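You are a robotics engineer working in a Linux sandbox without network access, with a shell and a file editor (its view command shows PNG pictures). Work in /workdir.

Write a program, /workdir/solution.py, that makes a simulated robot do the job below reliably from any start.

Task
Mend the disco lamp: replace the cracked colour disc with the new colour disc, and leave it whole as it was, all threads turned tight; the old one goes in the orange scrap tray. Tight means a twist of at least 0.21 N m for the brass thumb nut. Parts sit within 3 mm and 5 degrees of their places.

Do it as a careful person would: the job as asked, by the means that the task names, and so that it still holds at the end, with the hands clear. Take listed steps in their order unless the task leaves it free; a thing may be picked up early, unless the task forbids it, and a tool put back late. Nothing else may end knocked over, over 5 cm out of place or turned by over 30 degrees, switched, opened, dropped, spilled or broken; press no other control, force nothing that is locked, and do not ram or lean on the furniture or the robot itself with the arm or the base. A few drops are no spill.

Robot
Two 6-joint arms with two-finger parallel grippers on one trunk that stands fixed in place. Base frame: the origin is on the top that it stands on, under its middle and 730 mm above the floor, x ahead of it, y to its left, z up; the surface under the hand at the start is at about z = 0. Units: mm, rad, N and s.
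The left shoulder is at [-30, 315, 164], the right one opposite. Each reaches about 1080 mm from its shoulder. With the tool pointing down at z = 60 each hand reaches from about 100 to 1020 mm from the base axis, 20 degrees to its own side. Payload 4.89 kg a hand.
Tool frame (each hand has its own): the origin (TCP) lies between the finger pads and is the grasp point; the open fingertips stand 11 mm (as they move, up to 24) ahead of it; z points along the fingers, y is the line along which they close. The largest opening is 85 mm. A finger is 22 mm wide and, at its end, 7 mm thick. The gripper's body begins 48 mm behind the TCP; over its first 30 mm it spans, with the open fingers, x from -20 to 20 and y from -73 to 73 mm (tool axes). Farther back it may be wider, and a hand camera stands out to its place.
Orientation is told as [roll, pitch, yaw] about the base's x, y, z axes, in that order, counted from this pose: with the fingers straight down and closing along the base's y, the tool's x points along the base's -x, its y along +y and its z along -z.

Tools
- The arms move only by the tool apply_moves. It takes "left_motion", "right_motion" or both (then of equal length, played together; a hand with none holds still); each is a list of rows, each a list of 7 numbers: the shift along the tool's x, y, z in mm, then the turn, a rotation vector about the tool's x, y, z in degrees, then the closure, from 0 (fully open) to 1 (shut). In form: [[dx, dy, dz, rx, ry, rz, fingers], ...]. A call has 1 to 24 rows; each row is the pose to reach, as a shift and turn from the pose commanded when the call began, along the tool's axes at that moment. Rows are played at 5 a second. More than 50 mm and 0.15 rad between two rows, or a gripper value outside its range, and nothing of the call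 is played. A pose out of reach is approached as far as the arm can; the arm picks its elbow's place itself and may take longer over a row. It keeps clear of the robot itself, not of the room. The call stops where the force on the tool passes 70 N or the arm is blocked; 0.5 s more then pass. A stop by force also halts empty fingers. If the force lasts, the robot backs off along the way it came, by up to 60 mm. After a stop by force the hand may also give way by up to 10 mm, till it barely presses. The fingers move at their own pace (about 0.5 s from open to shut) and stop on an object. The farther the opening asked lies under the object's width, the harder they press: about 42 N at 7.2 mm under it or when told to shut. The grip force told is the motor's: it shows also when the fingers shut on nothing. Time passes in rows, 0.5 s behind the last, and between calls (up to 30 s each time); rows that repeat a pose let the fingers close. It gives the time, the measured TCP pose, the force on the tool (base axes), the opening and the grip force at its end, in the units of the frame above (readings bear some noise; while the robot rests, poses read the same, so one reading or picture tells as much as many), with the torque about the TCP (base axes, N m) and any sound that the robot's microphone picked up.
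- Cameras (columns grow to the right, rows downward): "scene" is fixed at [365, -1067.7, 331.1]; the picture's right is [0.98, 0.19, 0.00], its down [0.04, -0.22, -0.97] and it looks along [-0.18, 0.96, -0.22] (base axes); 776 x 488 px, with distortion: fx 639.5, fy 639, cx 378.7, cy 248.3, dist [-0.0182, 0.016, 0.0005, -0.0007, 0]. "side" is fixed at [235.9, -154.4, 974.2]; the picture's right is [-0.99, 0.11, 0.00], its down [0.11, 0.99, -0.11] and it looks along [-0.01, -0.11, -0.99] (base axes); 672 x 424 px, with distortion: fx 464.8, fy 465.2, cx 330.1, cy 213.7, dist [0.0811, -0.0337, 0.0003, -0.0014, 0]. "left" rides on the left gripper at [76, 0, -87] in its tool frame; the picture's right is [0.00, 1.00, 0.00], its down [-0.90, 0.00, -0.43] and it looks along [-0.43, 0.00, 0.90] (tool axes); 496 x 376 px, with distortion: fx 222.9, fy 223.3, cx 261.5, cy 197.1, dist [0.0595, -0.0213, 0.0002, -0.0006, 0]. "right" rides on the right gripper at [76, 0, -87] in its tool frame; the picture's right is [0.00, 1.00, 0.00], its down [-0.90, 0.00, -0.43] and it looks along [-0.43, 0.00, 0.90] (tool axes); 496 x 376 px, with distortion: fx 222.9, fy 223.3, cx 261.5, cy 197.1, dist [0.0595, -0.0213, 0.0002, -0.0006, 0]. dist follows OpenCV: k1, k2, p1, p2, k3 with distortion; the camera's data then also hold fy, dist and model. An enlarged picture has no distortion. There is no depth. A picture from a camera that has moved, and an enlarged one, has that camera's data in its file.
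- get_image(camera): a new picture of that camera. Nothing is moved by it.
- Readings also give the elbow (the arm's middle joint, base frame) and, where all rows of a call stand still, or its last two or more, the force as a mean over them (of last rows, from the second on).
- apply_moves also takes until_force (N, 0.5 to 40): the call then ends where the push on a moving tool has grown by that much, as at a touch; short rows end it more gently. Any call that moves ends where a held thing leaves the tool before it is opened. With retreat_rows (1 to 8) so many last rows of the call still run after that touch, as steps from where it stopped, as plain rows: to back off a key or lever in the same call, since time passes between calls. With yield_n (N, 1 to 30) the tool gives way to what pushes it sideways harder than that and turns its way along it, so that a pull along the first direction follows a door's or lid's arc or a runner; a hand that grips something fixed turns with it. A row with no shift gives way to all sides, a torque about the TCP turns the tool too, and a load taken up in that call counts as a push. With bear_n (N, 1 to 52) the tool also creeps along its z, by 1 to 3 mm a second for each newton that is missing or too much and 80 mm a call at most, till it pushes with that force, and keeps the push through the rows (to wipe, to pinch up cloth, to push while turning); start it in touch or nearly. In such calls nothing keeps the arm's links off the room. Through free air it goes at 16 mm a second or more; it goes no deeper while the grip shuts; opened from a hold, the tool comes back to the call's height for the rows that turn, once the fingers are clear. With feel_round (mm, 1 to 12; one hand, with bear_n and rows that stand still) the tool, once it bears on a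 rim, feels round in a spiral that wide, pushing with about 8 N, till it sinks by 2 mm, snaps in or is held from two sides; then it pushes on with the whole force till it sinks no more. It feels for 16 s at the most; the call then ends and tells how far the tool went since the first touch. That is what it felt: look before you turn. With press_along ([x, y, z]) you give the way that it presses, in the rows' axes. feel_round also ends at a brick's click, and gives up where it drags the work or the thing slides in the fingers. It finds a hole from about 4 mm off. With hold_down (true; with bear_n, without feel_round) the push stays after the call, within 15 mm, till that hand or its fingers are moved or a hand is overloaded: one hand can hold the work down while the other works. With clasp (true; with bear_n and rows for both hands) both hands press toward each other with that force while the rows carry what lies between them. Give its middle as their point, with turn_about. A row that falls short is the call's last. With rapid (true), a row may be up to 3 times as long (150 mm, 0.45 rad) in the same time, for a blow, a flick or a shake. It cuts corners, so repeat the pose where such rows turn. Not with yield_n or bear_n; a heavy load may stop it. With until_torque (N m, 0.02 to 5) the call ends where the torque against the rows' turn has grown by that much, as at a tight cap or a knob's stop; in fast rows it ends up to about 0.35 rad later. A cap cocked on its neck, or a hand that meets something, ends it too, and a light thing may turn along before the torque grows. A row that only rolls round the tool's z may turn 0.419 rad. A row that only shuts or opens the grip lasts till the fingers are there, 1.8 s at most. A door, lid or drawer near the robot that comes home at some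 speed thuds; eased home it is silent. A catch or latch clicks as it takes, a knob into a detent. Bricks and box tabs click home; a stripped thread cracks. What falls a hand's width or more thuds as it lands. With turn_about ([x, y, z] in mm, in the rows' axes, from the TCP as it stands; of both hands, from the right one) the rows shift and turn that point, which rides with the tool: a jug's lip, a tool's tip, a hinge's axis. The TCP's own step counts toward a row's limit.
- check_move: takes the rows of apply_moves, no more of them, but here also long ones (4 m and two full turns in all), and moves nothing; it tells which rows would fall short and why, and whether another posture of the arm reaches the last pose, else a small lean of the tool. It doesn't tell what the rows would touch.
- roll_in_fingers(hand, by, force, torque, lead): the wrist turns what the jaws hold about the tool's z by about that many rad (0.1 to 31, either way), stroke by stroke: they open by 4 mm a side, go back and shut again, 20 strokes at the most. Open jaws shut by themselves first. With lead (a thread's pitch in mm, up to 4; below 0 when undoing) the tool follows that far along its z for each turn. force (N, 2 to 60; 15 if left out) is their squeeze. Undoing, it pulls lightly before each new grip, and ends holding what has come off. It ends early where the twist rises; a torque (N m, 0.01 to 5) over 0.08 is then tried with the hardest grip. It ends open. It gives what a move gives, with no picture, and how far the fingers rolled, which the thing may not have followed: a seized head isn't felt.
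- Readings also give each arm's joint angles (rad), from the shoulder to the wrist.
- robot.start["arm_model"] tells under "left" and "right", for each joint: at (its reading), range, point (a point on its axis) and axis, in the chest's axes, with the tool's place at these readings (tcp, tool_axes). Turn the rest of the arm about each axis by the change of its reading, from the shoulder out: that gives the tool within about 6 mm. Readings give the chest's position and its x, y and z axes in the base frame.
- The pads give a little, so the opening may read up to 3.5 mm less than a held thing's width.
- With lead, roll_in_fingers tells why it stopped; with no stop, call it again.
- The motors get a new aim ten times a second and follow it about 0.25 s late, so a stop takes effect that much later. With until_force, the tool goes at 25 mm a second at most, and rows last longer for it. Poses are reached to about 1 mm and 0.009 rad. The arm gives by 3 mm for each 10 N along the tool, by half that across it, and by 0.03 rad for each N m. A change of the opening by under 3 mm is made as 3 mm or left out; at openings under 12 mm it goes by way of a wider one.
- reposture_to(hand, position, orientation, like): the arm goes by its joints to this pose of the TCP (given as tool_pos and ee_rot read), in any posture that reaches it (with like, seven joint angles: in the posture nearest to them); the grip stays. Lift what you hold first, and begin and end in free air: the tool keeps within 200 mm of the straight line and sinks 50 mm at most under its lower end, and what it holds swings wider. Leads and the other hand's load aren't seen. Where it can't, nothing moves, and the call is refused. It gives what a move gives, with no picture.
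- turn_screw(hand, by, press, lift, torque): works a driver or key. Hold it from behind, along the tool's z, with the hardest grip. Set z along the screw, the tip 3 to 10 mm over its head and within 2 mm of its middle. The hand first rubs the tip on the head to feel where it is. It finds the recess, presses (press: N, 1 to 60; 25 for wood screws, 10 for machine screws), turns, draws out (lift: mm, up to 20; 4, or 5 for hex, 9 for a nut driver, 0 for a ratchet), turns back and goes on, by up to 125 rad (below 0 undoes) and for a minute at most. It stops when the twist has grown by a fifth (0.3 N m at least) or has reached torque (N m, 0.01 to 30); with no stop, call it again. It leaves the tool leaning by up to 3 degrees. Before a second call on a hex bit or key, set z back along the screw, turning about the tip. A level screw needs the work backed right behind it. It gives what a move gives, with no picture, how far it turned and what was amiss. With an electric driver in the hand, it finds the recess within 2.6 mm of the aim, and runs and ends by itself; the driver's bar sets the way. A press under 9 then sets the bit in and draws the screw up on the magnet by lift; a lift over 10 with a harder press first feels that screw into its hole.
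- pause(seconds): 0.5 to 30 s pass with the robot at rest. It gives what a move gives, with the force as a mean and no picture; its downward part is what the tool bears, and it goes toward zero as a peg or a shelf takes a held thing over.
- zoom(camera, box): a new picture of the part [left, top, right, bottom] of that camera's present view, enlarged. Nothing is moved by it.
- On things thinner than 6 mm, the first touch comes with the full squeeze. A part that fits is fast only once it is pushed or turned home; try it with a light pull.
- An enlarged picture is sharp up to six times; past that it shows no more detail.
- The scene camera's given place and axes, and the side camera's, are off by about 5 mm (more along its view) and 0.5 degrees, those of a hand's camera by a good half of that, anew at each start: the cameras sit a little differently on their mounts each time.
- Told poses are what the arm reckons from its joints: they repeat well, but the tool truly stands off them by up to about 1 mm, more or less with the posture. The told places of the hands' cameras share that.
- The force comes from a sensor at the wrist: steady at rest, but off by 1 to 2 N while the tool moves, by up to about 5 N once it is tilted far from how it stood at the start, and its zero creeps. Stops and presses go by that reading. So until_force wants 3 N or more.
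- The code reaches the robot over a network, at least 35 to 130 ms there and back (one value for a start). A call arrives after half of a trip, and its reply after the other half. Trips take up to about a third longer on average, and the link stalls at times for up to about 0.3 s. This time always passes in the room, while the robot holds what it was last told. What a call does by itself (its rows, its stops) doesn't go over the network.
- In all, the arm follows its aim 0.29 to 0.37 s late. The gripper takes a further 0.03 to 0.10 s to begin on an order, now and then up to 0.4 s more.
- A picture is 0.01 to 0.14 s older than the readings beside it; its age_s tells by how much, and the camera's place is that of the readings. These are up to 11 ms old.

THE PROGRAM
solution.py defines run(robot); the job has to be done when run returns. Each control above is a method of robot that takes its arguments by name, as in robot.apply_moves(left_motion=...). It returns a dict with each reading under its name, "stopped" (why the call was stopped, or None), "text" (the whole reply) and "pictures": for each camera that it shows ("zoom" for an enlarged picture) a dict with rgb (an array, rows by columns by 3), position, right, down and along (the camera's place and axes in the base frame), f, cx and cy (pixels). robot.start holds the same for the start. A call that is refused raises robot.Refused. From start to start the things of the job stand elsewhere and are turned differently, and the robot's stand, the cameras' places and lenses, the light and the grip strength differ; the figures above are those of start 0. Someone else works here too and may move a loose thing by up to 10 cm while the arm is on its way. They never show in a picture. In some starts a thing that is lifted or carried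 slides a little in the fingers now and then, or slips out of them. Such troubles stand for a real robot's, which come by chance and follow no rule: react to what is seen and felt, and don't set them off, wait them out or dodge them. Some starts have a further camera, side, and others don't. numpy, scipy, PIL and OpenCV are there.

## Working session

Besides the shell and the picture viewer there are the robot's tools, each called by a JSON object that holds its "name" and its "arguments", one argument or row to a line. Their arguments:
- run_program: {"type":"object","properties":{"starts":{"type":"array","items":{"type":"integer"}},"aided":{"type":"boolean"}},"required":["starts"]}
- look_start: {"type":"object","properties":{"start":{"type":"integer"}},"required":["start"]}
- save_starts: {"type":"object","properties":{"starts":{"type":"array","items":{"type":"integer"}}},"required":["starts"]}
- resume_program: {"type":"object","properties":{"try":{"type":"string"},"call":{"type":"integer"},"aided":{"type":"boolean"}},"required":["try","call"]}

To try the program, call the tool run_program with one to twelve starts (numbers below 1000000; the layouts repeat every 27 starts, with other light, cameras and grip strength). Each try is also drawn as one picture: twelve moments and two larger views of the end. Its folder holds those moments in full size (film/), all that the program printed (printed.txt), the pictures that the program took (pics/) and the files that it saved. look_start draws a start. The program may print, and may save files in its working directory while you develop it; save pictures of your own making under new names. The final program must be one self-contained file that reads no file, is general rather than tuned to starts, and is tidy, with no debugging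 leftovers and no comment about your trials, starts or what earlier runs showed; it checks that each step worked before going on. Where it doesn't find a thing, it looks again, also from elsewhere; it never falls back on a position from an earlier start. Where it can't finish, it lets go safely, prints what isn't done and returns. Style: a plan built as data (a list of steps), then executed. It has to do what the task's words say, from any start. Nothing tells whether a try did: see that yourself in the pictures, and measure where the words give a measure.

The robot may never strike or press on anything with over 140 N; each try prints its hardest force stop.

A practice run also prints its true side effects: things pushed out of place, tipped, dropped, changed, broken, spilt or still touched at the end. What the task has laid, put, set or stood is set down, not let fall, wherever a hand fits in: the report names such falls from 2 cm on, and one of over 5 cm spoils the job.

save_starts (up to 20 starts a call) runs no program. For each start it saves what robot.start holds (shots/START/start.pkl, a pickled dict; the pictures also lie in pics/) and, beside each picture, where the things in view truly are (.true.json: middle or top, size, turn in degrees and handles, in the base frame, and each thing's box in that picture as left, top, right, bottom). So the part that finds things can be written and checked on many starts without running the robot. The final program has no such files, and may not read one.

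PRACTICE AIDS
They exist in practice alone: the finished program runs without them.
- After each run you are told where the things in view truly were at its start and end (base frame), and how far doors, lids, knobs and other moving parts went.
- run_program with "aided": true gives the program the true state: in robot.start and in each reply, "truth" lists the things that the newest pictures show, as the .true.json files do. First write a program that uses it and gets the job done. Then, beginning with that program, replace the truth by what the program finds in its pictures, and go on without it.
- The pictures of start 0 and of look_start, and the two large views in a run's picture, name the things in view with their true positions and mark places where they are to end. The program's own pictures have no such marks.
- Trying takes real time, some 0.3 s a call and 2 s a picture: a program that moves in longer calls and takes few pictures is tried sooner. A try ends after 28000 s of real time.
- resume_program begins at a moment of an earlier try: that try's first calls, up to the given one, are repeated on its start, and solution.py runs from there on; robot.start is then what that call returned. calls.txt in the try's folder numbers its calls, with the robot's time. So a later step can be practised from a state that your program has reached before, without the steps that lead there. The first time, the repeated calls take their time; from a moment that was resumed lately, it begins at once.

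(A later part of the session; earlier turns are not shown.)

{"name": "run_program", "arguments": {
  "starts": [30,33,38,39,40,41,42,43,54,55,58,61],
  "aided": true
}}

```text
start 30: the program ran to its end; ended at 879 s after 512 calls; force stops 0; side effects: none; picture: runs/021_start30/film.png
truly, at the start (base frame, mm): new colour disc middle [114.0, -157.0, 22.0], turned 95.0 degrees; prism dome middle [262.0, -262.0, 85.0], turned -45.0 degrees; purple dome guard middle [262.0, -262.0, 100.0], turned -45.0 degrees; red spindle cap middle [262.0, -262.0, 89.0], turned -45.0 degrees; brass thumb nut middle [214.0, -214.0, 74.0], turned -45.0 degrees; brass thumb nut middle [310.0, -310.0, 74.0], turned -45.0 degrees; cracked colour disc middle [262.0, -262.0, 71.0], turned -45.0 degrees; disco scrap top [407.0, -414.0, 13.0], turned -45.0 degrees; disco lamp leaflet middle [477.0, -6.0, 133.0], turned -55.0 degrees; orange scrap tray middle [407.0, -414.0, 20.0], turned -45.0 degrees; disco lamp board middle [297.0, -226.0, 15.0], turned -45.0 degrees; disco lamp housing middle [262.0, -262.0, 50.0], turned -45.0 degrees
truly, at the end (base frame, mm): new colour disc middle [261.0, -260.0, 71.0], turned 97.0 degrees; prism dome middle [261.0, -260.0, 85.0], turned -45.0 degrees; purple dome guard middle [262.0, -261.0, 100.0], turned -45.0 degrees; red spindle cap middle [261.0, -260.0, 89.0], turned -46.0 degrees; brass thumb nut middle [213.0, -212.0, 74.0], turned -122.0 degrees; brass thumb nut middle [309.0, -308.0, 74.0], turned -95.0 degrees; cracked colour disc middle [410.0, -417.0, 22.0], turned -45.0 degrees; disco scrap top [407.0, -413.0, 13.0], turned -45.0 degrees; disco lamp housing middle [261.0, -260.0, 50.0], turned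 -45.0 degrees; disco lamp board middle [297.0, -225.0, 15.0], turned -45.0 degrees; disco lamp leaflet middle [477.0, -6.0, 133.0], turned -55.0 degrees; orange scrap tray middle [407.0, -413.0, 20.0], turned -45.0 degrees
cwd /workdir/runs/021_start30
    22 candidates new disc [[[392.0, -54.0, 18.0], [484.0, -146.0, 18.0]], [[114.0, -159.0, 27.0], [407.0, -480.0, 31.0]]] true [([114.0, -157.0, 22.0], 10)]
DROP left nut [254.7, -56.5, 62.1] call 122
123 set_aside left nut: the held thing left the tool
    131 candidates left nut [[[257.0, -66.0, 27.0], [217.0, -214.0, 83.0]], [[256.0, -56.0, 27.0], [235.0, -181.0, 83.0]]] true [([255.0, -57.0, 18.0], 0), ([487.0, -310.0, 18.0], 0)]
512 The lamp is mended.

start 33: the program ran to its end; ended at 933 s after 544 calls; force stops 0; side effects: none; picture: runs/021_start33/film.png
truly, at the start (base frame, mm): new colour disc middle [130.0, -157.0, 18.0], turned -64.0 degrees; prism dome middle [262.0, -262.0, 85.0], turned -45.0 degrees; purple dome guard middle [262.0, -262.0, 100.0], turned -45.0 degrees; red spindle cap middle [262.0, -262.0, 89.0], turned -45.0 degrees; brass thumb nut middle [214.0, -214.0, 74.0], turned -45.0 degrees; brass thumb nut middle [310.0, -310.0, 74.0], turned -45.0 degrees; cracked colour disc middle [262.0, -262.0, 71.0], turned -45.0 degrees; disco scrap top [407.0, -414.0, 13.0], turned -45.0 degrees; orange scrap tray middle [407.0, -414.0, 20.0], turned -45.0 degrees; disco lamp leaflet middle [438.0, -13.0, 133.0], turned -42.0 degrees; disco lamp housing middle [262.0, -262.0, 50.0], turned -45.0 degrees; disco lamp board middle [297.0, -226.0, 15.0], turned -45.0 degrees
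truly, at the end (base frame, mm): new colour disc middle [263.0, -261.0, 71.0], turned -67.0 degrees; prism dome middle [263.0, -261.0, 85.0], turned -43.0 degrees; purple dome guard middle [263.0, -261.0, 100.0], turned -45.0 degrees; red spindle cap middle [263.0, -261.0, 89.0], turned -44.0 degrees; brass thumb nut middle [214.0, -213.0, 74.0], turned 104.0 degrees; brass thumb nut middle [311.0, -308.0, 74.0], turned -85.0 degrees; cracked colour disc middle [409.0, -415.0, 22.0], turned -45.0 degrees; disco scrap top [408.0, -413.0, 13.0], turned -45.0 degrees; disco lamp housing middle [263.0, -261.0, 50.0], turned -44.0 degrees; disco lamp board middle [298.0, -226.0, 15.0], turned -45.0 degrees; disco lamp leaflet middle [438.0, -13.0, 133.0], turned -42.0 degrees; orange scrap tray middle [408.0, -413.0, 20.0], turned -45.0 degrees
cwd /workdir/runs/021_start33
    22 candidates new disc [[[388.0, -51.0, 18.0], [480.0, -143.0, 18.0]], [[131.0, -159.0, 27.0], [407.0, -483.0, 31.0]]] true [([130.0, -157.0, 18.0], 0)]
DROP left nut [214.6, -213.4, 168.1] call 100
101 unscrew left nut: the held thing left the tool
DROP dome [435.6, -266.7, 68.2] call 176
177 set_aside dome: the held thing left the tool
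DROP new disc [132.2, -156.3, 73.4] call 256
257 fit new disc: the held thing left the tool
    265 candidates new disc [[[432.0, -146.0, 18.0], [352.0, -456.0, 18.0]], [[130.0, -158.0, 27.0], [263.0, -265.0, 72.0]]] true [([131.0, -157.0, 18.0], 0)]
DROP dome [435.8, -267.9, 81.2] call 330
331 fit dome: the held thing left the tool
    339 candidates dome [[[380.0, -42.0, 7.0], [486.0, -148.0, 7.0]], [[435.0, -268.0, 16.0], [406.0, -381.0, 20.0]]] true [([435.0, -267.0, 40.0], 0), ([331.0, -165.0, 48.0], 0)]
544 The lamp is mended.

start 38: the program ran to its end; ended at 1103 s after 661 calls; force stops 0; side effects: none; picture: runs/021_start38/film.png
truly, at the start (base frame, mm): new colour disc middle [90.0, -165.0, 18.0], turned -131.0 degrees; prism dome middle [262.0, -262.0, 85.0], turned -45.0 degrees; purple dome guard middle [262.0, -262.0, 100.0], turned -45.0 degrees; red spindle cap middle [262.0, -262.0, 89.0], turned -45.0 degrees; brass thumb nut middle [214.0, -214.0, 74.0], turned -45.0 degrees; brass thumb nut middle [310.0, -310.0, 74.0], turned -45.0 degrees; cracked colour disc middle [262.0, -262.0, 71.0], turned -45.0 degrees; disco scrap top [407.0, -414.0, 13.0], turned -45.0 degrees; disco lamp leaflet middle [457.0, 4.0, 133.0], turned -43.0 degrees; orange scrap tray middle [407.0, -414.0, 20.0], turned -45.0 degrees; disco lamp board middle [297.0, -226.0, 15.0], turned -45.0 degrees
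truly, at the end (base frame, mm): new colour disc middle [260.0, -261.0, 71.0], turned -128.0 degrees; prism dome middle [261.0, -261.0, 85.0], turned -27.0 degrees; purple dome guard middle [261.0, -262.0, 100.0], turned -45.0 degrees; red spindle cap middle [260.0, -261.0, 89.0], turned -45.0 degrees; brass thumb nut middle [212.0, -213.0, 74.0], turned -107.0 degrees; brass thumb nut middle [308.0, -309.0, 74.0], turned -62.0 degrees; cracked colour disc middle [406.0, -413.0, 22.0], turned -45.0 degrees; disco scrap top [407.0, -413.0, 13.0], turned -45.0 degrees; disco lamp housing middle [260.0, -261.0, 50.0], turned -45.0 degrees; disco lamp board middle [297.0, -226.0, 15.0], turned -45.0 degrees; disco lamp leaflet middle [457.0, 4.0, 133.0], turned -43.0 degrees; orange scrap tray middle [407.0, -413.0, 20.0], turned -45.0 degrees
cwd /workdir/runs/021_start38
    22 candidates new disc [[[479.0, -142.0, 18.0], [385.0, -48.0, 18.0]], [[90.0, -164.0, 27.0], [472.0, -413.0, 31.0]]] true [([90.0, -165.0, 18.0], 0)]
DROP dome [391.7, -265.0, 146.0] call 140
141 set_aside dome: the held thing left the tool
    149 candidates dome [[[472.0, -267.0, 16.0], [242.0, -247.0, 61.0]], [[326.0, -160.0, 20.0], [455.0, -267.0, 16.0]]] true [([452.0, -265.0, 38.0], 102), ([331.0, -165.0, 48.0], 0)]
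    177 fallen r36 views 4 at [ 471.6 -267.2    9. ] -> [ 474.87 -258.53   47.81] tilt 105 head -166 q0.58 5s [true brass thumb nut [487.0, -311.0] z[9.0, 27.0] tilt 0]
    190 fallen r36 views 4 at [ 241.6 -247.2   54. ] -> [ 257.44 -259.58   62.31] tilt 5 head -174 q0.73 5s [true cracked colour disc [262.0, -261.0] z[62.0, 80.0] tilt 0]
    203 fallen r36 views 4 at [ 391.6 -265.2    9. ] -> [ 385.42 -253.49   45.81] tilt 105 head -47 q0.38 6s [true prism dome [452.0, -265.0] z[-10.0, 86.0] tilt 102]
    226 candidates dome [[[156.0, -80.0, 16.0], [272.0, -240.0, 61.0]], [[234.0, -196.0, 61.0], [324.0, -162.0, 20.0]]] true [([144.0, -77.0, 38.0], 102), ([331.0, -165.0, 48.0], 0)]
    254 fallen r36 views 4 at [155.51 -79.68   9.  ] -> [167.27 -82.63  44.45] tilt 100 head 166 q0.61 5s [true prism dome [144.0, -77.0] z[-10.0, 86.0] tilt 102]
    267 fallen r36 views 4 at [ 271.51 -239.68   54.  ] -> [ 262.01 -258.68   61.2 ] tilt 0 head -0 q0.74 5s [true cracked colour disc [262.0, -261.0] z[62.0, 80.0] tilt 0]
    280 fallen r36 views 4 at [195.51 -89.68   9.  ] -> [175.91 -84.61  48.67] tilt 65 head -11 q0.60 4s [true brass thumb nut [256.0, -56.0] z[9.0, 27.0] tilt 0]
DROP new disc [89.5, -164.8, 152.2] call 373
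374 fit new disc: the held thing left the tool
    382 candidates new disc [[[384.0, -47.0, 18.0], [390.0, -145.0, 18.0]], [[89.0, -164.0, 27.0], [116.0, -129.0, 27.0]]] true [([90.0, -164.0, 18.0], 0)]
DROP dome [261.0, -261.7, 134.5] call 453
454 fit dome: the held thing left the tool
661 The lamp is mended.

start 39: the program ran to its end; ended at 962 s after 551 calls; force stops 0; side effects: none; picture: runs/021_start39/film.png
truly, at the start (base frame, mm): new colour disc middle [166.0, -81.0, 18.0], turned -153.0 degrees; prism dome middle [262.0, -262.0, 85.0], turned -45.0 degrees; purple dome guard middle [262.0, -262.0, 100.0], turned -45.0 degrees; red spindle cap middle [262.0, -262.0, 89.0], turned -45.0 degrees; brass thumb nut middle [214.0, -214.0, 74.0], turned -45.0 degrees; brass thumb nut middle [310.0, -310.0, 74.0], turned -45.0 degrees; cracked colour disc middle [262.0, -262.0, 71.0], turned -45.0 degrees; disco scrap top [407.0, -414.0, 13.0], turned -45.0 degrees; disco lamp leaflet middle [440.0, 8.0, 133.0], turned -45.0 degrees; disco lamp housing middle [262.0, -262.0, 50.0], turned -45.0 degrees; disco lamp board middle [297.0, -226.0, 15.0], turned -45.0 degrees; orange scrap tray middle [407.0, -414.0, 20.0], turned -45.0 degrees
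truly, at the end (base frame, mm): new colour disc middle [261.0, -263.0, 71.0], turned -156.0 degrees; prism dome middle [262.0, -264.0, 85.0], turned -43.0 degrees; purple dome guard middle [261.0, -264.0, 100.0], turned -44.0 degrees; red spindle cap middle [261.0, -264.0, 89.0], turned -44.0 degrees; brass thumb nut middle [212.0, -216.0, 74.0], turned 115.0 degrees; brass thumb nut middle [310.0, -311.0, 74.0], turned -140.0 degrees; cracked colour disc middle [409.0, -418.0, 22.0], turned -44.0 degrees; disco scrap top [408.0, -414.0, 13.0], turned -45.0 degrees; disco lamp housing middle [261.0, -264.0, 50.0], turned -44.0 degrees; disco lamp board middle [298.0, -227.0, 15.0], turned -45.0 degrees; disco lamp leaflet middle [440.0, 8.0, 133.0], turned -45.0 degrees; orange scrap tray middle [408.0, -414.0, 20.0], turned -45.0 degrees
cwd /workdir/runs/021_start39
    22 candidates new disc [[[384.0, -47.0, 18.0], [478.0, -141.0, 18.0]], [[166.0, -82.0, 27.0], [407.0, -481.0, 31.0]]] true [([166.0, -81.0, 18.0], 0)]
DROP right nut [461.2, -310.6, 168.4] call 62
63 set_aside right nut: the held thing left the tool
    71 candidates right nut [[[416.0, -314.0, 27.0], [312.0, -314.0, 83.0]], [[415.0, -312.0, 27.0], [466.0, -414.0, 31.0]]] true [([214.0, -214.0, 74.0], 0), ([415.0, -311.0, 18.0], 0)]
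DROP left nut [213.9, -214.9, 167.3] call 123
124 unscrew left nut: the held thing left the tool
332 fit guard: stopped in row 6 (right hand): the held thing left the tool; the commanded pose is now the measured one
DROP left nut [289.1, -127.9, 157.0] call 380
381 fit left nut: the held thing left the tool
    393 candidates left nut [[[259.0, -74.0, 27.0], [375.0, -40.0, 18.0]], [[258.0, -64.0, 27.0], [309.0, -233.0, 27.0]]] true [([258.0, -63.0, 18.0], 0), ([487.0, -311.0, 18.0], 0)]
551 The lamp is mended.

start 40: the program ran to its end; ended at 1764 s after 1114 calls; force stops 0; side effects: none; picture: runs/021_start40/film.png
truly, at the start (base frame, mm): new colour disc middle [115.0, -155.0, 22.0], turned 135.0 degrees; prism dome middle [262.0, -262.0, 85.0], turned -45.0 degrees; purple dome guard middle [262.0, -262.0, 100.0], turned -45.0 degrees; red spindle cap middle [262.0, -262.0, 89.0], turned -45.0 degrees; brass thumb nut middle [214.0, -214.0, 74.0], turned -45.0 degrees; brass thumb nut middle [310.0, -310.0, 74.0], turned -45.0 degrees; cracked colour disc middle [262.0, -262.0, 71.0], turned -45.0 degrees; disco scrap top [407.0, -414.0, 13.0], turned -45.0 degrees; disco lamp leaflet middle [459.0, -11.0, 133.0], turned -38.0 degrees; orange scrap tray middle [407.0, -414.0, 20.0], turned -45.0 degrees; disco lamp housing middle [262.0, -262.0, 50.0], turned -45.0 degrees; disco lamp board middle [297.0, -226.0, 15.0], turned -45.0 degrees
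truly, at the end (base frame, mm): new colour disc middle [261.0, -262.0, 71.0], turned 134.0 degrees; prism dome middle [262.0, -262.0, 85.0], turned -45.0 degrees; purple dome guard middle [261.0, -263.0, 100.0], turned -45.0 degrees; red spindle cap middle [261.0, -262.0, 89.0], turned -45.0 degrees; brass thumb nut middle [213.0, -214.0, 74.0], turned -124.0 degrees; brass thumb nut middle [309.0, -310.0, 74.0], turned 54.0 degrees; cracked colour disc middle [403.0, -417.0, 22.0], turned -51.0 degrees; disco scrap top [403.0, -417.0, 13.0], turned -44.0 degrees; disco lamp housing middle [261.0, -262.0, 50.0], turned -45.0 degrees; disco lamp board middle [297.0, -226.0, 15.0], turned -45.0 degrees; disco lamp leaflet middle [459.0, -11.0, 133.0], turned -38.0 degrees; orange scrap tray middle [403.0, -417.0, 20.0], turned -44.0 degrees
10.0, 27.0]], [[470.0, -340.0, 27.0], [376.0, -427.0, 31.0]]] true [([213.0, -214.0, 74.0], 0), ([473.0, -341.0, 18.0], 180)]
    790 fallen r13.5 views 4 at [ 469.99 -341.69    9.  ] -> [ 471.14 -340.54    9.  ] tilt 180 head -6 q0.65 3s [true brass thumb nut [473.0, -341.0] z[9.0, 27.0] tilt 180]
    803 fallen r13.5 views 4 at [ 481.99 -309.69    9.  ] -> [ 477.17 -317.51   23.15] tilt 75 head 72 q0.24 4s [true brass thumb nut [473.0, -341.0] z[9.0, 27.0] tilt 180]
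    816 fallen r13.5 views 4 at [ 465.99 -329.69    9.  ] -> [ 471.74 -340.61    9.  ] tilt 180 head 6 q0.65 5s [true brass thumb nut [473.0, -341.0] z[9.0, 27.0] tilt 180]
    835 candidates right nut [[[501.0, -293.0, 27.0], [475.0, -315.0, 27.0]], [[500.0, -293.0, 27.0], [460.0, -414.0, 31.0]]] true [([213.0, -214.0, 74.0], 0), ([502.0, -294.0, 18.0], 180)]
    859 fallen r13.5 views 4 at [ 500.8  -292.75    9.  ] -> [ 500.22 -293.9    11.  ] tilt 180 head -6 q0.65 3s [true brass thumb nut [502.0, -294.0] z[9.0, 27.0] tilt 180]
    872 fallen r13.5 views 4 at [ 474.8  -314.75    9.  ] -> [ 498.54 -295.04   23.79] tilt 70 head 25 q0.33 4s [true brass thumb nut [502.0, -294.0] z[9.0, 27.0] tilt 180]
    885 fallen r13.5 views 4 at [ 492.8  -302.75    9.  ] -> [ 499.49 -293.55   10.18] tilt 175 head 180 q0.65 5s [true brass thumb nut [502.0, -294.0] z[9.0, 27.0] tilt 180]
    905 candidates right nut [[[465.0, -325.0, 27.0], [495.0, -309.0, 27.0]], [[462.0, -319.0, 27.0], [461.0, -414.0, 31.0]]] true [([213.0, -214.0, 74.0], 0), ([472.0, -321.0, 22.0], 90)]
    933 fallen r13.5 views 4 at [ 465.05 -324.6     9.  ] -> [ 475.3 -327.8   22.5] tilt 90 head -60 q0.64 3s [true brass thumb nut [472.0, -321.0] z[4.0, 40.0] tilt 90]
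    946 fallen r13.5 views 4 at [ 495.05 -308.6     9.  ] -> [ 478.95 -323.55    7.  ] tilt 180 head -6 q0.38 4s [true brass thumb nut [472.0, -321.0] z[4.0, 40.0] tilt 90]
    965 candidates right nut [[[478.0, -274.0, 27.0], [484.0, -310.0, 27.0]], [[479.0, -271.0, 27.0], [460.0, -414.0, 31.0]]] true [([213.0, -214.0, 74.0], 0), ([482.0, -272.0, 20.0], 45)]
    989 fallen r13.5 views 4 at [ 477.99 -274.26    9.  ] -> [ 484.99 -276.25   27.38] tilt 45 head -42 q0.70 4s [true brass thumb nut [482.0, -272.0] z[1.0, 40.0] tilt 45]
    1002 fallen r13.5 views 4 at [ 483.99 -310.26    9.  ] -> [ 492.7  -290.06   28.69] tilt 60 head 143 q0.19 3s [true brass thumb nut [482.0, -272.0] z[1.0, 40.0] tilt 45]
1018 fit right nut: the right nut does not stand
1114 The lamp is mended.

start 41: the program ran to its end; ended at 1089 s after 633 calls; force stops 0; side effects: none; picture: runs/021_start41/film.png
truly, at the start (base frame, mm): new colour disc middle [215.0, -78.0, 18.0], turned 46.0 degrees; prism dome middle [262.0, -262.0, 85.0], turned -45.0 degrees; purple dome guard middle [262.0, -262.0, 100.0], turned -45.0 degrees; red spindle cap middle [262.0, -262.0, 89.0], turned -45.0 degrees; brass thumb nut middle [214.0, -214.0, 74.0], turned -45.0 degrees; brass thumb nut middle [310.0, -310.0, 74.0], turned -45.0 degrees; cracked colour disc middle [262.0, -262.0, 71.0], turned -45.0 degrees; disco scrap top [407.0, -414.0, 13.0], turned -45.0 degrees; orange scrap tray middle [407.0, -414.0, 20.0], turned -45.0 degrees; disco lamp leaflet middle [430.0, 11.0, 133.0], turned -39.0 degrees; disco lamp housing middle [262.0, -262.0, 50.0], turned -45.0 degrees; disco lamp board middle [297.0, -226.0, 15.0], turned -45.0 degrees
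truly, at the end (base frame, mm): new colour disc middle [260.0, -263.0, 71.0], turned 46.0 degrees; prism dome middle [261.0, -263.0, 85.0], turned -45.0 degrees; purple dome guard middle [261.0, -263.0, 100.0], turned -45.0 degrees; red spindle cap middle [260.0, -262.0, 89.0], turned -45.0 degrees; brass thumb nut middle [212.0, -214.0, 74.0], turned -125.0 degrees; brass thumb nut middle [308.0, -311.0, 74.0], turned -93.0 degrees; cracked colour disc middle [410.0, -415.0, 22.0], turned -45.0 degrees; disco scrap top [406.0, -414.0, 13.0], turned -45.0 degrees; disco lamp housing middle [260.0, -262.0, 50.0], turned -45.0 degrees; disco lamp board middle [297.0, -226.0, 15.0], turned -45.0 degrees; disco lamp leaflet middle [430.0, 11.0, 133.0], turned -39.0 degrees; orange scrap tray middle [406.0, -414.0, 20.0], turned -45.0 degrees
cwd /workdir/runs/021_start41
    22 candidates new disc [[[385.0, -49.0, 18.0], [481.0, -145.0, 18.0]], [[214.0, -80.0, 27.0], [408.0, -481.0, 31.0]]] true [([215.0, -78.0, 18.0], 0)]
DROP left nut [275.0, -64.5, 70.5] call 104
105 set_aside left nut: the held thing left the tool
    113 candidates left nut [[[273.0, -76.0, 27.0], [215.0, -216.0, 83.0]], [[274.0, -66.0, 27.0], [216.0, -103.0, 27.0]]] true [([274.0, -65.0, 18.0], 0), ([489.0, -309.0, 18.0], 0)]
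DROP left nut [307.3, -153.6, 157.5] call 331
332 fit left nut: the held thing left the tool
    344 candidates left nut [[[256.0, -56.0, 27.0], [364.0, -454.0, 27.0]], [[257.0, -64.0, 27.0], [216.0, -219.0, 83.0]]] true [([259.0, -54.0, 22.0], 90), ([489.0, -309.0, 18.0], 0)]
    374 fallen r13.5 views 4 at [255.7 -56.4   9. ] -> [251.01 -49.01  22.5 ] tilt 90 head 141 q0.65 4s [true brass thumb nut [259.0, -54.0] z[4.0, 40.0] tilt 90]
    387 fallen r13.5 views 4 at [ 363.7 -454.4    9. ] -> [ 350.44 -453.86   20.5 ] tilt 90 head -135 q0.52 5s [true orange scrap tray [407.0, -414.0] z[9.0, 31.0] tilt 0]
    401 fallen r13.5 views 4 at [ 307.7 -154.4    9. ] -> [ 292.16 -160.74   21.49] tilt 85 head -135 q0.10 4s [true brass thumb nut [259.0, -54.0] z[4.0, 40.0] tilt 90]
    420 candidates left nut [[[225.0, -84.0, 27.0], [495.0, -158.0, 18.0]], [[228.0, -83.0, 27.0], [116.0, -132.0, 27.0]]] true [([228.0, -80.0, 20.0], 45), ([489.0, -309.0, 18.0], 0)]
    445 fallen r13.5 views 4 at [224.93 -84.16   9.  ] -> [222.31 -76.06  27.38] tilt 45 head 133 q0.69 4s [true brass thumb nut [228.0, -80.0] z[1.0, 40.0] tilt 45]
    458 fallen r13.5 views 4 at [ 494.93 -158.16    0.  ] -> [ 502.22 -152.23   20.24] tilt 115 head -131 q0.35 4s [true brass thumb nut [489.0, -309.0] z[9.0, 27.0] tilt 0]
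633 The lamp is mended.

start 42: the program ran to its end; ended at 1253 s after 760 calls; force stops 0; side effects: disco nut2 was dropped, not set down; disco nut1 was dropped, not set down; picture: runs/021_start42/film.png
truly, at the start (base frame, mm): new colour disc middle [289.0, 286.0, 18.0], turned -34.0 degrees; prism dome middle [250.0, 80.0, 85.0], turned -90.0 degrees; purple dome guard middle [250.0, 80.0, 100.0], turned -90.0 degrees; red spindle cap middle [250.0, 80.0, 89.0], turned -90.0 degrees; brass thumb nut middle [250.0, 148.0, 74.0], turned -90.0 degrees; brass thumb nut middle [250.0, 12.0, 74.0], turned -90.0 degrees; cracked colour disc middle [250.0, 80.0, 71.0], turned -90.0 degrees; disco scrap top [245.0, -130.0, 13.0], turned -90.0 degrees; disco lamp leaflet middle [585.0, 148.0, 133.0], turned -81.0 degrees; disco lamp board middle [300.0, 80.0, 15.0], turned -90.0 degrees; disco lamp housing middle [250.0, 80.0, 50.0], turned -90.0 degrees; orange scrap tray middle [245.0, -130.0, 20.0], turned -90.0 degrees
truly, at the end (base frame, mm): new colour disc middle [250.0, 81.0, 71.0], turned -33.0 degrees; prism dome middle [249.0, 81.0, 85.0], turned -89.0 degrees; purple dome guard middle [250.0, 81.0, 100.0], turned -90.0 degrees; red spindle cap middle [249.0, 81.0, 89.0], turned -89.0 degrees; brass thumb nut middle [249.0, 149.0, 74.0], turned -171.0 degrees; brass thumb nut middle [359.0, 82.0, 22.0], turned -87.0 degrees; cracked colour disc middle [245.0, -133.0, 22.0], turned -90.0 degrees; disco scrap top [245.0, -130.0, 13.0], turned -90.0 degrees; disco lamp housing middle [249.0, 81.0, 50.0], turned -90.0 degrees; disco lamp board middle [300.0, 80.0, 15.0], turned -90.0 degrees; disco lamp leaflet middle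 [585.0, 148.0, 133.0], turned -81.0 degrees; orange scrap tray middle [245.0, -130.0, 20.0], turned -90.0 degrees
115.85    9.  ] -> [ 365.02 -125.62   24.69] tilt 60 head -17 q0.08 3s [true orange scrap tray [245.0, -130.0] z[9.0, 31.0] tilt 0]
    589 fallen r13.5 views 4 at [367.68  82.15   9.  ] -> [367.48  82.15  22.5 ] tilt 90 head 0 q0.66 4s [true brass thumb nut [359.0, 82.0] z[4.0, 40.0] tilt 90]
589 fit right nut: there is no room to stand the right nut up
    597 candidates right nut [[[360.0, 78.0, 27.0], [374.0, -116.0, 27.0]], [[354.0, 83.0, 27.0], [486.0, 157.0, 18.0]]] true [([249.0, 149.0, 74.0], 0), ([359.0, 82.0, 22.0], 90)]
    626 fallen r13.5 views 4 at [359.82  78.45   9.  ] -> [367.68  82.48  22.5 ] tilt 90 head 0 q0.66 4s [true brass thumb nut [359.0, 82.0] z[4.0, 40.0] tilt 90]
    639 fallen r13.5 views 4 at [ 373.82 -115.55    9.  ] -> [ 363.67 -109.36   24.69] tilt 60 head 40 q0.08 3s [true orange scrap tray [245.0, -130.0] z[9.0, 31.0] tilt 0]
639 fit right nut: there is no room to stand the right nut up
    647 candidates right nut [[[358.0, 78.0, 27.0], [374.0, -116.0, 27.0]], [[354.0, 82.0, 27.0], [488.0, 157.0, 18.0]]] true [([249.0, 149.0, 74.0], 0), ([359.0, 82.0, 22.0], 90)]
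    672 fallen r13.5 views 4 at [357.68  78.48   9.  ] -> [367.78  83.44  22.5 ] tilt 90 head 6 q0.66 4s [true brass thumb nut [359.0, 82.0] z[4.0, 40.0] tilt 90]
    685 fallen r13.5 views 4 at [ 373.68 -115.52    9.  ] -> [ 368.33 -119.55   23.79] tilt 70 head 0 q0.09 4s [true orange scrap tray [245.0, -130.0] z[9.0, 31.0] tilt 0]
    698 fallen r13.5 views 4 at [367.68  82.48   9.  ] -> [367.97  83.41  23.49] tilt 85 head 6 q0.64 3s [true brass thumb nut [359.0, 82.0] z[4.0, 40.0] tilt 90]
698 fit right nut: there is no room to stand the right nut up
    706 candidates right nut [[[358.0, 79.0, 27.0], [374.0, -117.0, 27.0]], [[354.0, 83.0, 27.0], [487.0, 158.0, 18.0]]] true [([249.0, 149.0, 74.0], 0), ([359.0, 82.0, 22.0], 90)]
    731 fallen r13.5 views 4 at [357.78  79.44   9.  ] -> [367.93  82.32  22.5 ] tilt 90 head 0 q0.66 5s [true brass thumb nut [359.0, 82.0] z[4.0, 40.0] tilt 90]
    744 fallen r13.5 views 4 at [ 373.78 -116.56    9.  ] -> [ 369.01 -121.73   23.79] tilt 70 head 0 q0.09 4s [true orange scrap tray [245.0, -130.0] z[9.0, 31.0] tilt 0]
    757 fallen r13.5 views 4 at [367.78  83.44   9.  ] -> [367.53  83.81  22.5 ] tilt 90 head 6 q0.65 4s [true brass thumb nut [359.0, 82.0] z[4.0, 40.0] tilt 90]
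757 fit right nut: there is no room to stand the right nut up
760 Not done: fit right nut; tighten right nut; check scrap cracked disc; inspect

start 43: the program ran to its end; ended at 1735 s after 1095 calls; force stops 0; side effects: none; picture: runs/021_start43/film.png
truly, at the start (base frame, mm): new colour disc middle [141.0, -111.0, 22.0], turned 65.0 degrees; prism dome middle [262.0, -262.0, 85.0], turned -45.0 degrees; purple dome guard middle [262.0, -262.0, 100.0], turned -45.0 degrees; red spindle cap middle [262.0, -262.0, 89.0], turned -45.0 degrees; brass thumb nut middle [214.0, -214.0, 74.0], turned -45.0 degrees; brass thumb nut middle [310.0, -310.0, 74.0], turned -45.0 degrees; cracked colour disc middle [262.0, -262.0, 71.0], turned -45.0 degrees; disco scrap top [407.0, -414.0, 13.0], turned -45.0 degrees; disco lamp leaflet middle [457.0, -28.0, 133.0], turned -40.0 degrees; orange scrap tray middle [407.0, -414.0, 20.0], turned -45.0 degrees; disco lamp housing middle [262.0, -262.0, 50.0], turned -45.0 degrees; disco lamp board middle [297.0, -226.0, 15.0], turned -45.0 degrees
truly, at the end (base frame, mm): new colour disc middle [204.0, -140.0, 22.0], turned 8.0 degrees; prism dome middle [435.0, -267.0, 40.0], turned -44.0 degrees; purple dome guard middle [180.0, -81.0, 48.0], turned -44.0 degrees; red spindle cap middle [529.0, -352.0, 17.0], turned -44.0 degrees; brass thumb nut middle [257.0, -57.0, 18.0], turned 157.0 degrees; brass thumb nut middle [489.0, -310.0, 18.0], turned -67.0 degrees; cracked colour disc middle [410.0, -417.0, 22.0], turned -44.0 degrees; disco scrap top [408.0, -414.0, 13.0], turned -45.0 degrees; disco lamp housing middle [262.0, -263.0, 50.0], turned -44.0 degrees; disco lamp board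 middle [298.0, -226.0, 15.0], turned -45.0 degrees; disco lamp leaflet middle [457.0, -28.0, 133.0], turned -40.0 degrees; orange scrap tray middle [408.0, -414.0, 20.0], turned -45.0 degrees
me guard [180.0, -81.0] z[9.0, 87.0] tilt 0]
    907 fallen r23.5 views 4 at [ 298.8  -228.71   54.  ] -> [ 283.18 -242.42   69.02] tilt 115 head -137 q0.46 5s [true new colour disc [204.0, -140.0] z[13.0, 31.0] tilt 180]
907 fit new disc: the new disc is not found
    919 candidates new disc [[[196.0, -47.0, 31.0], [156.0, -67.0, 31.0]], [[275.0, -275.0, 72.0], [473.0, -142.0, 18.0]]] true [([204.0, -140.0, 22.0], 180)]
    948 fallen r23.5 views 4 at [196.28 -47.42  13.  ] -> [202.55 -62.66  33.12] tilt 95 head -135 q0.39 4s [true brass thumb nut [257.0, -57.0] z[9.0, 27.0] tilt 0]
    961 fallen r23.5 views 4 at [156.28 -67.42  13.  ] -> [177.8  -94.71  31.93] tilt 120 head -40 q0.39 4s [true purple dome guard [180.0, -81.0] z[9.0, 87.0] tilt 0]
    974 fallen r23.5 views 4 at [ 358.28 -225.42    9.  ] -> [ 349.91 -241.86   35.91] tilt 65 head 45 q0.45 4s [true prism dome [435.0, -267.0] z[9.0, 71.0] tilt 0]
    977 candidates new disc [[[509.0, -495.0, 18.0], [471.0, -541.0, 18.0]], [[205.0, -140.0, 31.0], [515.0, -345.0, 27.0]]] true [([204.0, -140.0, 22.0], 180)]
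    1007 fallen r23.5 views 4 at [ 508.8  -494.71    0.  ] -> [ 492.28 -478.27   23.02] tilt 115 head -45 q0.24 5s [true cracked colour disc [410.0, -417.0] z[13.0, 31.0] tilt 0]
    1020 fallen r23.5 views 4 at [ 470.8  -540.71    0.  ] -> [ 454.28 -524.27   23.02] tilt 115 head -45 q0.17 4s [true cracked colour disc [410.0, -417.0] z[13.0, 31.0] tilt 0]
    1034 fallen r23.5 views 4 at [ 298.8  -228.71   54.  ] -> [ 283.18 -242.42   69.02] tilt 115 head -137 q0.46 5s [true new colour disc [204.0, -140.0] z[13.0, 31.0] tilt 180]
    1037 candidates new disc [[[173.0, -25.0, 31.0], [129.0, -59.0, 31.0]], [[265.0, -266.0, 72.0], [521.0, -355.0, 27.0]]] true [([204.0, -140.0, 22.0], 180)]
    1066 fallen r23.5 views 4 at [172.8  -24.71  13.  ] -> [188.69 -49.62  44.5 ] tilt 90 head -135 q0.37 6s [true purple dome guard [180.0, -81.0] z[9.0, 87.0] tilt 0]
    1079 fallen r23.5 views 4 at [128.8  -58.71  13.  ] -> [135.17 -74.6   34.5 ] tilt 90 head 45 q0.38 4s [true purple dome guard [180.0, -81.0] z[9.0, 87.0] tilt 0]
    1092 fallen r23.5 views 4 at [ 298.8  -228.71   54.  ] -> [ 283.18 -242.42   69.02] tilt 115 head -137 q0.46 5s [true new colour disc [204.0, -140.0] z[13.0, 31.0] tilt 180]
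1092 fit new disc: the new disc is not found
1095 Not done: fit new disc; fit cap; fit dome; fit guard; fit left nut; tighten left nut; fit right nut; tighten right nut; check scrap cracked disc; inspect

start 54: the program ran to its end; ended at 997 s after 582 calls; force stops 0; side effects: none; picture: runs/021_start54/film.png
truly, at the start (base frame, mm): new colour disc middle [115.0, -168.0, 18.0], turned 166.0 degrees; prism dome middle [262.0, -262.0, 85.0], turned -45.0 degrees; purple dome guard middle [262.0, -262.0, 100.0], turned -45.0 degrees; red spindle cap middle [262.0, -262.0, 89.0], turned -45.0 degrees; brass thumb nut middle [214.0, -214.0, 74.0], turned -45.0 degrees; brass thumb nut middle [310.0, -310.0, 74.0], turned -45.0 degrees; cracked colour disc middle [262.0, -262.0, 71.0], turned -45.0 degrees; disco scrap top [407.0, -414.0, 13.0], turned -45.0 degrees; disco lamp leaflet middle [461.0, -15.0, 133.0], turned -42.0 degrees; orange scrap tray middle [407.0, -414.0, 20.0], turned -45.0 degrees
truly, at the end (base frame, mm): new colour disc middle [262.0, -263.0, 71.0], turned 166.0 degrees; prism dome middle [262.0, -264.0, 85.0], turned -53.0 degrees; purple dome guard middle [262.0, -264.0, 100.0], turned -45.0 degrees; red spindle cap middle [261.0, -263.0, 89.0], turned -66.0 degrees; brass thumb nut middle [213.0, -215.0, 74.0], turned -162.0 degrees; brass thumb nut middle [310.0, -311.0, 74.0], turned -127.0 degrees; cracked colour disc middle [410.0, -415.0, 22.0], turned -45.0 degrees; disco scrap top [408.0, -414.0, 13.0], turned -45.0 degrees; disco lamp housing middle [261.0, -263.0, 50.0], turned -45.0 degrees; disco lamp board middle [298.0, -227.0, 15.0], turned -45.0 degrees; disco lamp leaflet middle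 [461.0, -15.0, 133.0], turned -42.0 degrees; orange scrap tray middle [408.0, -414.0, 20.0], turned -45.0 degrees
cwd /workdir/runs/021_start54
    22 candidates new disc [[[474.0, -137.0, 18.0], [374.0, -37.0, 18.0]], [[115.0, -169.0, 27.0], [409.0, -481.0, 31.0]]] true [([115.0, -168.0, 18.0], 0)]
DROP right nut [309.5, -309.9, 152.9] call 60
61 unscrew right nut: the held thing left the tool
DROP left nut [214.1, -214.5, 157.8] call 131
132 unscrew left nut: the held thing left the tool
DROP cracked disc [409.5, -414.1, 56.9] call 245
246 scrap cracked disc: the held thing left the tool
    254 candidates cracked disc [[[410.0, -414.0, 31.0], [266.0, -266.0, 72.0]], [[412.0, -416.0, 31.0], [312.0, -313.0, 72.0]]] true [([409.0, -414.0, 22.0], 0)]
DROP cap [262.4, -262.5, 153.0] call 318
319 fit cap: the held thing left the tool
582 The lamp is mended.

start 55: the program ran to its end; ended at 843 s after 498 calls; force stops 0; side effects: none; picture: runs/021_start55/film.png
truly, at the start (base frame, mm): new colour disc middle [182.0, -95.0, 18.0], turned -52.0 degrees; prism dome middle [262.0, -262.0, 85.0], turned -45.0 degrees; purple dome guard middle [262.0, -262.0, 100.0], turned -45.0 degrees; red spindle cap middle [262.0, -262.0, 89.0], turned -45.0 degrees; brass thumb nut middle [214.0, -214.0, 74.0], turned -45.0 degrees; brass thumb nut middle [310.0, -310.0, 74.0], turned -45.0 degrees; cracked colour disc middle [262.0, -262.0, 71.0], turned -45.0 degrees; disco scrap top [407.0, -414.0, 13.0], turned -45.0 degrees; disco lamp leaflet middle [486.0, 4.0, 133.0], turned -53.0 degrees; orange scrap tray middle [407.0, -414.0, 20.0], turned -45.0 degrees; disco lamp board middle [297.0, -226.0, 15.0], turned -45.0 degrees; disco lamp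 housing middle [262.0, -262.0, 50.0], turned -45.0 degrees
truly, at the end (base frame, mm): new colour disc middle [263.0, -261.0, 71.0], turned -52.0 degrees; prism dome middle [264.0, -260.0, 85.0], turned -44.0 degrees; purple dome guard middle [263.0, -261.0, 100.0], turned -45.0 degrees; red spindle cap middle [263.0, -261.0, 89.0], turned -66.0 degrees; brass thumb nut middle [214.0, -213.0, 74.0], turned 160.0 degrees; brass thumb nut middle [311.0, -309.0, 74.0], turned -117.0 degrees; cracked colour disc middle [410.0, -413.0, 22.0], turned -43.0 degrees; disco scrap top [408.0, -413.0, 13.0], turned -45.0 degrees; disco lamp housing middle [263.0, -261.0, 50.0], turned -45.0 degrees; disco lamp board middle [299.0, -226.0, 15.0], turned -45.0 degrees; disco lamp leaflet middle [486.0, 4.0, 133.0], turned -53.0 degrees; orange scrap tray middle [408.0, -413.0, 20.0], turned -45.0 degrees
cwd /workdir/runs/021_start55
    22 candidates new disc [[[485.0, -143.0, 18.0], [383.0, -41.0, 18.0]], [[184.0, -95.0, 27.0], [408.0, -479.0, 31.0]]] true [([182.0, -95.0, 18.0], 0)]
DROP right nut [463.2, -308.7, 167.0] call 62
63 set_aside right nut: the held thing left the tool
    71 candidates right nut [[[417.0, -311.0, 27.0], [313.0, -313.0, 83.0]], [[416.0, -310.0, 27.0], [468.0, -411.0, 31.0]]] true [([214.0, -213.0, 74.0], 0), ([414.0, -310.0, 18.0], 0)]
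    270 candidates dome [[[417.0, -302.0, 16.0], [449.0, -256.0, 16.0]], [[426.0, -292.0, 16.0], [408.0, -379.0, 20.0]]] true [([424.0, -293.0, 40.0], 0), ([330.0, -161.0, 48.0], 0)]
498 The lamp is mended.

start 58: the program ran to its end; ended at 986 s after 562 calls; force stops 0; side effects: none; picture: runs/021_start58/film.png
truly, at the start (base frame, mm): new colour disc middle [289.0, 271.0, 18.0], turned -71.0 degrees; prism dome middle [250.0, 80.0, 85.0], turned -90.0 degrees; purple dome guard middle [250.0, 80.0, 100.0], turned -90.0 degrees; red spindle cap middle [250.0, 80.0, 89.0], turned -90.0 degrees; brass thumb nut middle [250.0, 148.0, 74.0], turned -90.0 degrees; brass thumb nut middle [250.0, 12.0, 74.0], turned -90.0 degrees; cracked colour disc middle [250.0, 80.0, 71.0], turned -90.0 degrees; disco scrap top [245.0, -130.0, 13.0], turned -90.0 degrees; disco lamp leaflet middle [593.0, 186.0, 133.0], turned -81.0 degrees; disco lamp board middle [300.0, 80.0, 15.0], turned -90.0 degrees; disco lamp housing middle [250.0, 80.0, 50.0], turned -90.0 degrees; orange scrap tray middle [245.0, -130.0, 20.0], turned -90.0 degrees
truly, at the end (base frame, mm): new colour disc middle [249.0, 79.0, 71.0], turned -70.0 degrees; prism dome middle [248.0, 79.0, 85.0], turned -90.0 degrees; purple dome guard middle [249.0, 79.0, 100.0], turned -90.0 degrees; red spindle cap middle [248.0, 79.0, 89.0], turned -68.0 degrees; brass thumb nut middle [248.0, 147.0, 74.0], turned 11.0 degrees; brass thumb nut middle [249.0, 11.0, 74.0], turned -157.0 degrees; cracked colour disc middle [245.0, -134.0, 22.0], turned -90.0 degrees; disco scrap top [245.0, -131.0, 13.0], turned -90.0 degrees; disco lamp housing middle [248.0, 79.0, 50.0], turned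 -90.0 degrees; disco lamp board middle [300.0, 79.0, 15.0], turned -90.0 degrees; disco lamp leaflet middle [593.0, 186.0, 133.0], turned -81.0 degrees; orange scrap tray middle [245.0, -131.0, 20.0], turned -90.0 degrees
cwd /workdir/runs/021_start58
    22 candidates new disc [[[490.0, 150.0, 18.0], [488.0, 8.0, 18.0]], [[289.0, 268.0, 27.0], [242.0, 265.0, 27.0]]] true [([289.0, 271.0, 18.0], 0)]
DROP left nut [248.7, 146.2, 167.7] call 100
101 unscrew left nut: the held thing left the tool
DROP guard [370.6, 98.4, 91.4] call 157
158 set_aside guard: the held thing left the tool
DROP dome [366.2, -47.8, 77.3] call 199
200 set_aside dome: the held thing left the tool
    208 candidates dome [[[368.0, -52.0, 16.0], [228.0, 68.0, 61.0]], [[370.0, -50.0, 16.0], [272.0, 12.0, 61.0]]] true [([370.0, -49.0, 40.0], 0), ([367.0, 99.0, 48.0], 0)]
DROP left nut [390.0, 227.8, 81.0] call 377
378 fit left nut: the held thing left the tool
    386 candidates left nut [[[490.0, -12.0, 18.0], [490.0, 152.0, 18.0]], [[390.0, 227.0, 27.0], [304.0, 91.0, 27.0]]] true [([390.0, 228.0, 18.0], 0), ([376.0, -116.0, 18.0], 0)]
562 The lamp is mended.

start 61: the program ran to its end; ended at 941 s after 548 calls; force stops 0; side effects: none; picture: runs/021_start61/film.png
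truly, at the start (base frame, mm): new colour disc middle [325.0, 284.0, 18.0], turned -15.0 degrees; prism dome middle [250.0, 80.0, 85.0], turned -90.0 degrees; purple dome guard middle [250.0, 80.0, 100.0], turned -90.0 degrees; red spindle cap middle [250.0, 80.0, 89.0], turned -90.0 degrees; brass thumb nut middle [250.0, 148.0, 74.0], turned -90.0 degrees; brass thumb nut middle [250.0, 12.0, 74.0], turned -90.0 degrees; cracked colour disc middle [250.0, 80.0, 71.0], turned -90.0 degrees; disco scrap top [245.0, -130.0, 13.0], turned -90.0 degrees; disco lamp leaflet middle [601.0, 154.0, 133.0], turned -87.0 degrees; disco lamp board middle [300.0, 80.0, 15.0], turned -90.0 degrees; disco lamp housing middle [250.0, 80.0, 50.0], turned -90.0 degrees; orange scrap tray middle [245.0, -130.0, 20.0], turned -90.0 degrees
truly, at the end (base frame, mm): new colour disc middle [248.0, 80.0, 71.0], turned -14.0 degrees; prism dome middle [249.0, 80.0, 85.0], turned -88.0 degrees; purple dome guard middle [248.0, 80.0, 100.0], turned -89.0 degrees; red spindle cap middle [249.0, 80.0, 89.0], turned -86.0 degrees; brass thumb nut middle [247.0, 148.0, 74.0], turned 140.0 degrees; brass thumb nut middle [250.0, 12.0, 74.0], turned 170.0 degrees; cracked colour disc middle [245.0, -134.0, 22.0], turned -89.0 degrees; disco scrap top [245.0, -130.0, 13.0], turned -90.0 degrees; disco lamp housing middle [249.0, 80.0, 50.0], turned -89.0 degrees; disco lamp board middle [300.0, 80.0, 15.0], turned -90.0 degrees; disco lamp leaflet middle [601.0, 154.0, 133.0], turned -87.0 degrees; orange scrap tray middle [245.0, -130.0, 20.0], turned -90.0 degrees
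cwd /workdir/runs/021_start61
    22 candidates new disc [[[487.0, 146.0, 18.0], [485.0, 10.0, 18.0]], [[324.0, 284.0, 27.0], [239.0, 276.0, 27.0]]] true [([325.0, 284.0, 18.0], 0)]
DROP left nut [248.9, 148.1, 167.7] call 99
100 unscrew left nut: the held thing left the tool
DROP cap [249.2, 81.1, 147.7] call 195
196 set_aside cap: the held thing left the tool
DROP left nut [392.6, 226.3, 157.0] call 351
352 fit left nut: the held thing left the tool
    360 candidates left nut [[[487.0, 156.0, 18.0], [487.0, 8.0, 18.0]], [[393.0, 227.0, 27.0], [295.0, 92.0, 72.0]]] true [([393.0, 226.0, 18.0], 0), ([377.0, -116.0, 18.0], 0)]
DROP right nut [338.8, 82.3, 156.6] call 438
439 fit right nut: the held thing left the tool
    451 candidates right nut [[[339.0, 58.0, 27.0], [375.0, -116.0, 27.0]], [[344.0, 60.0, 27.0], [247.0, 16.0, 83.0]]] true [([247.0, 148.0, 74.0], 0), ([345.0, 60.0, 18.0], 0)]
548 The lamp is mended.
```

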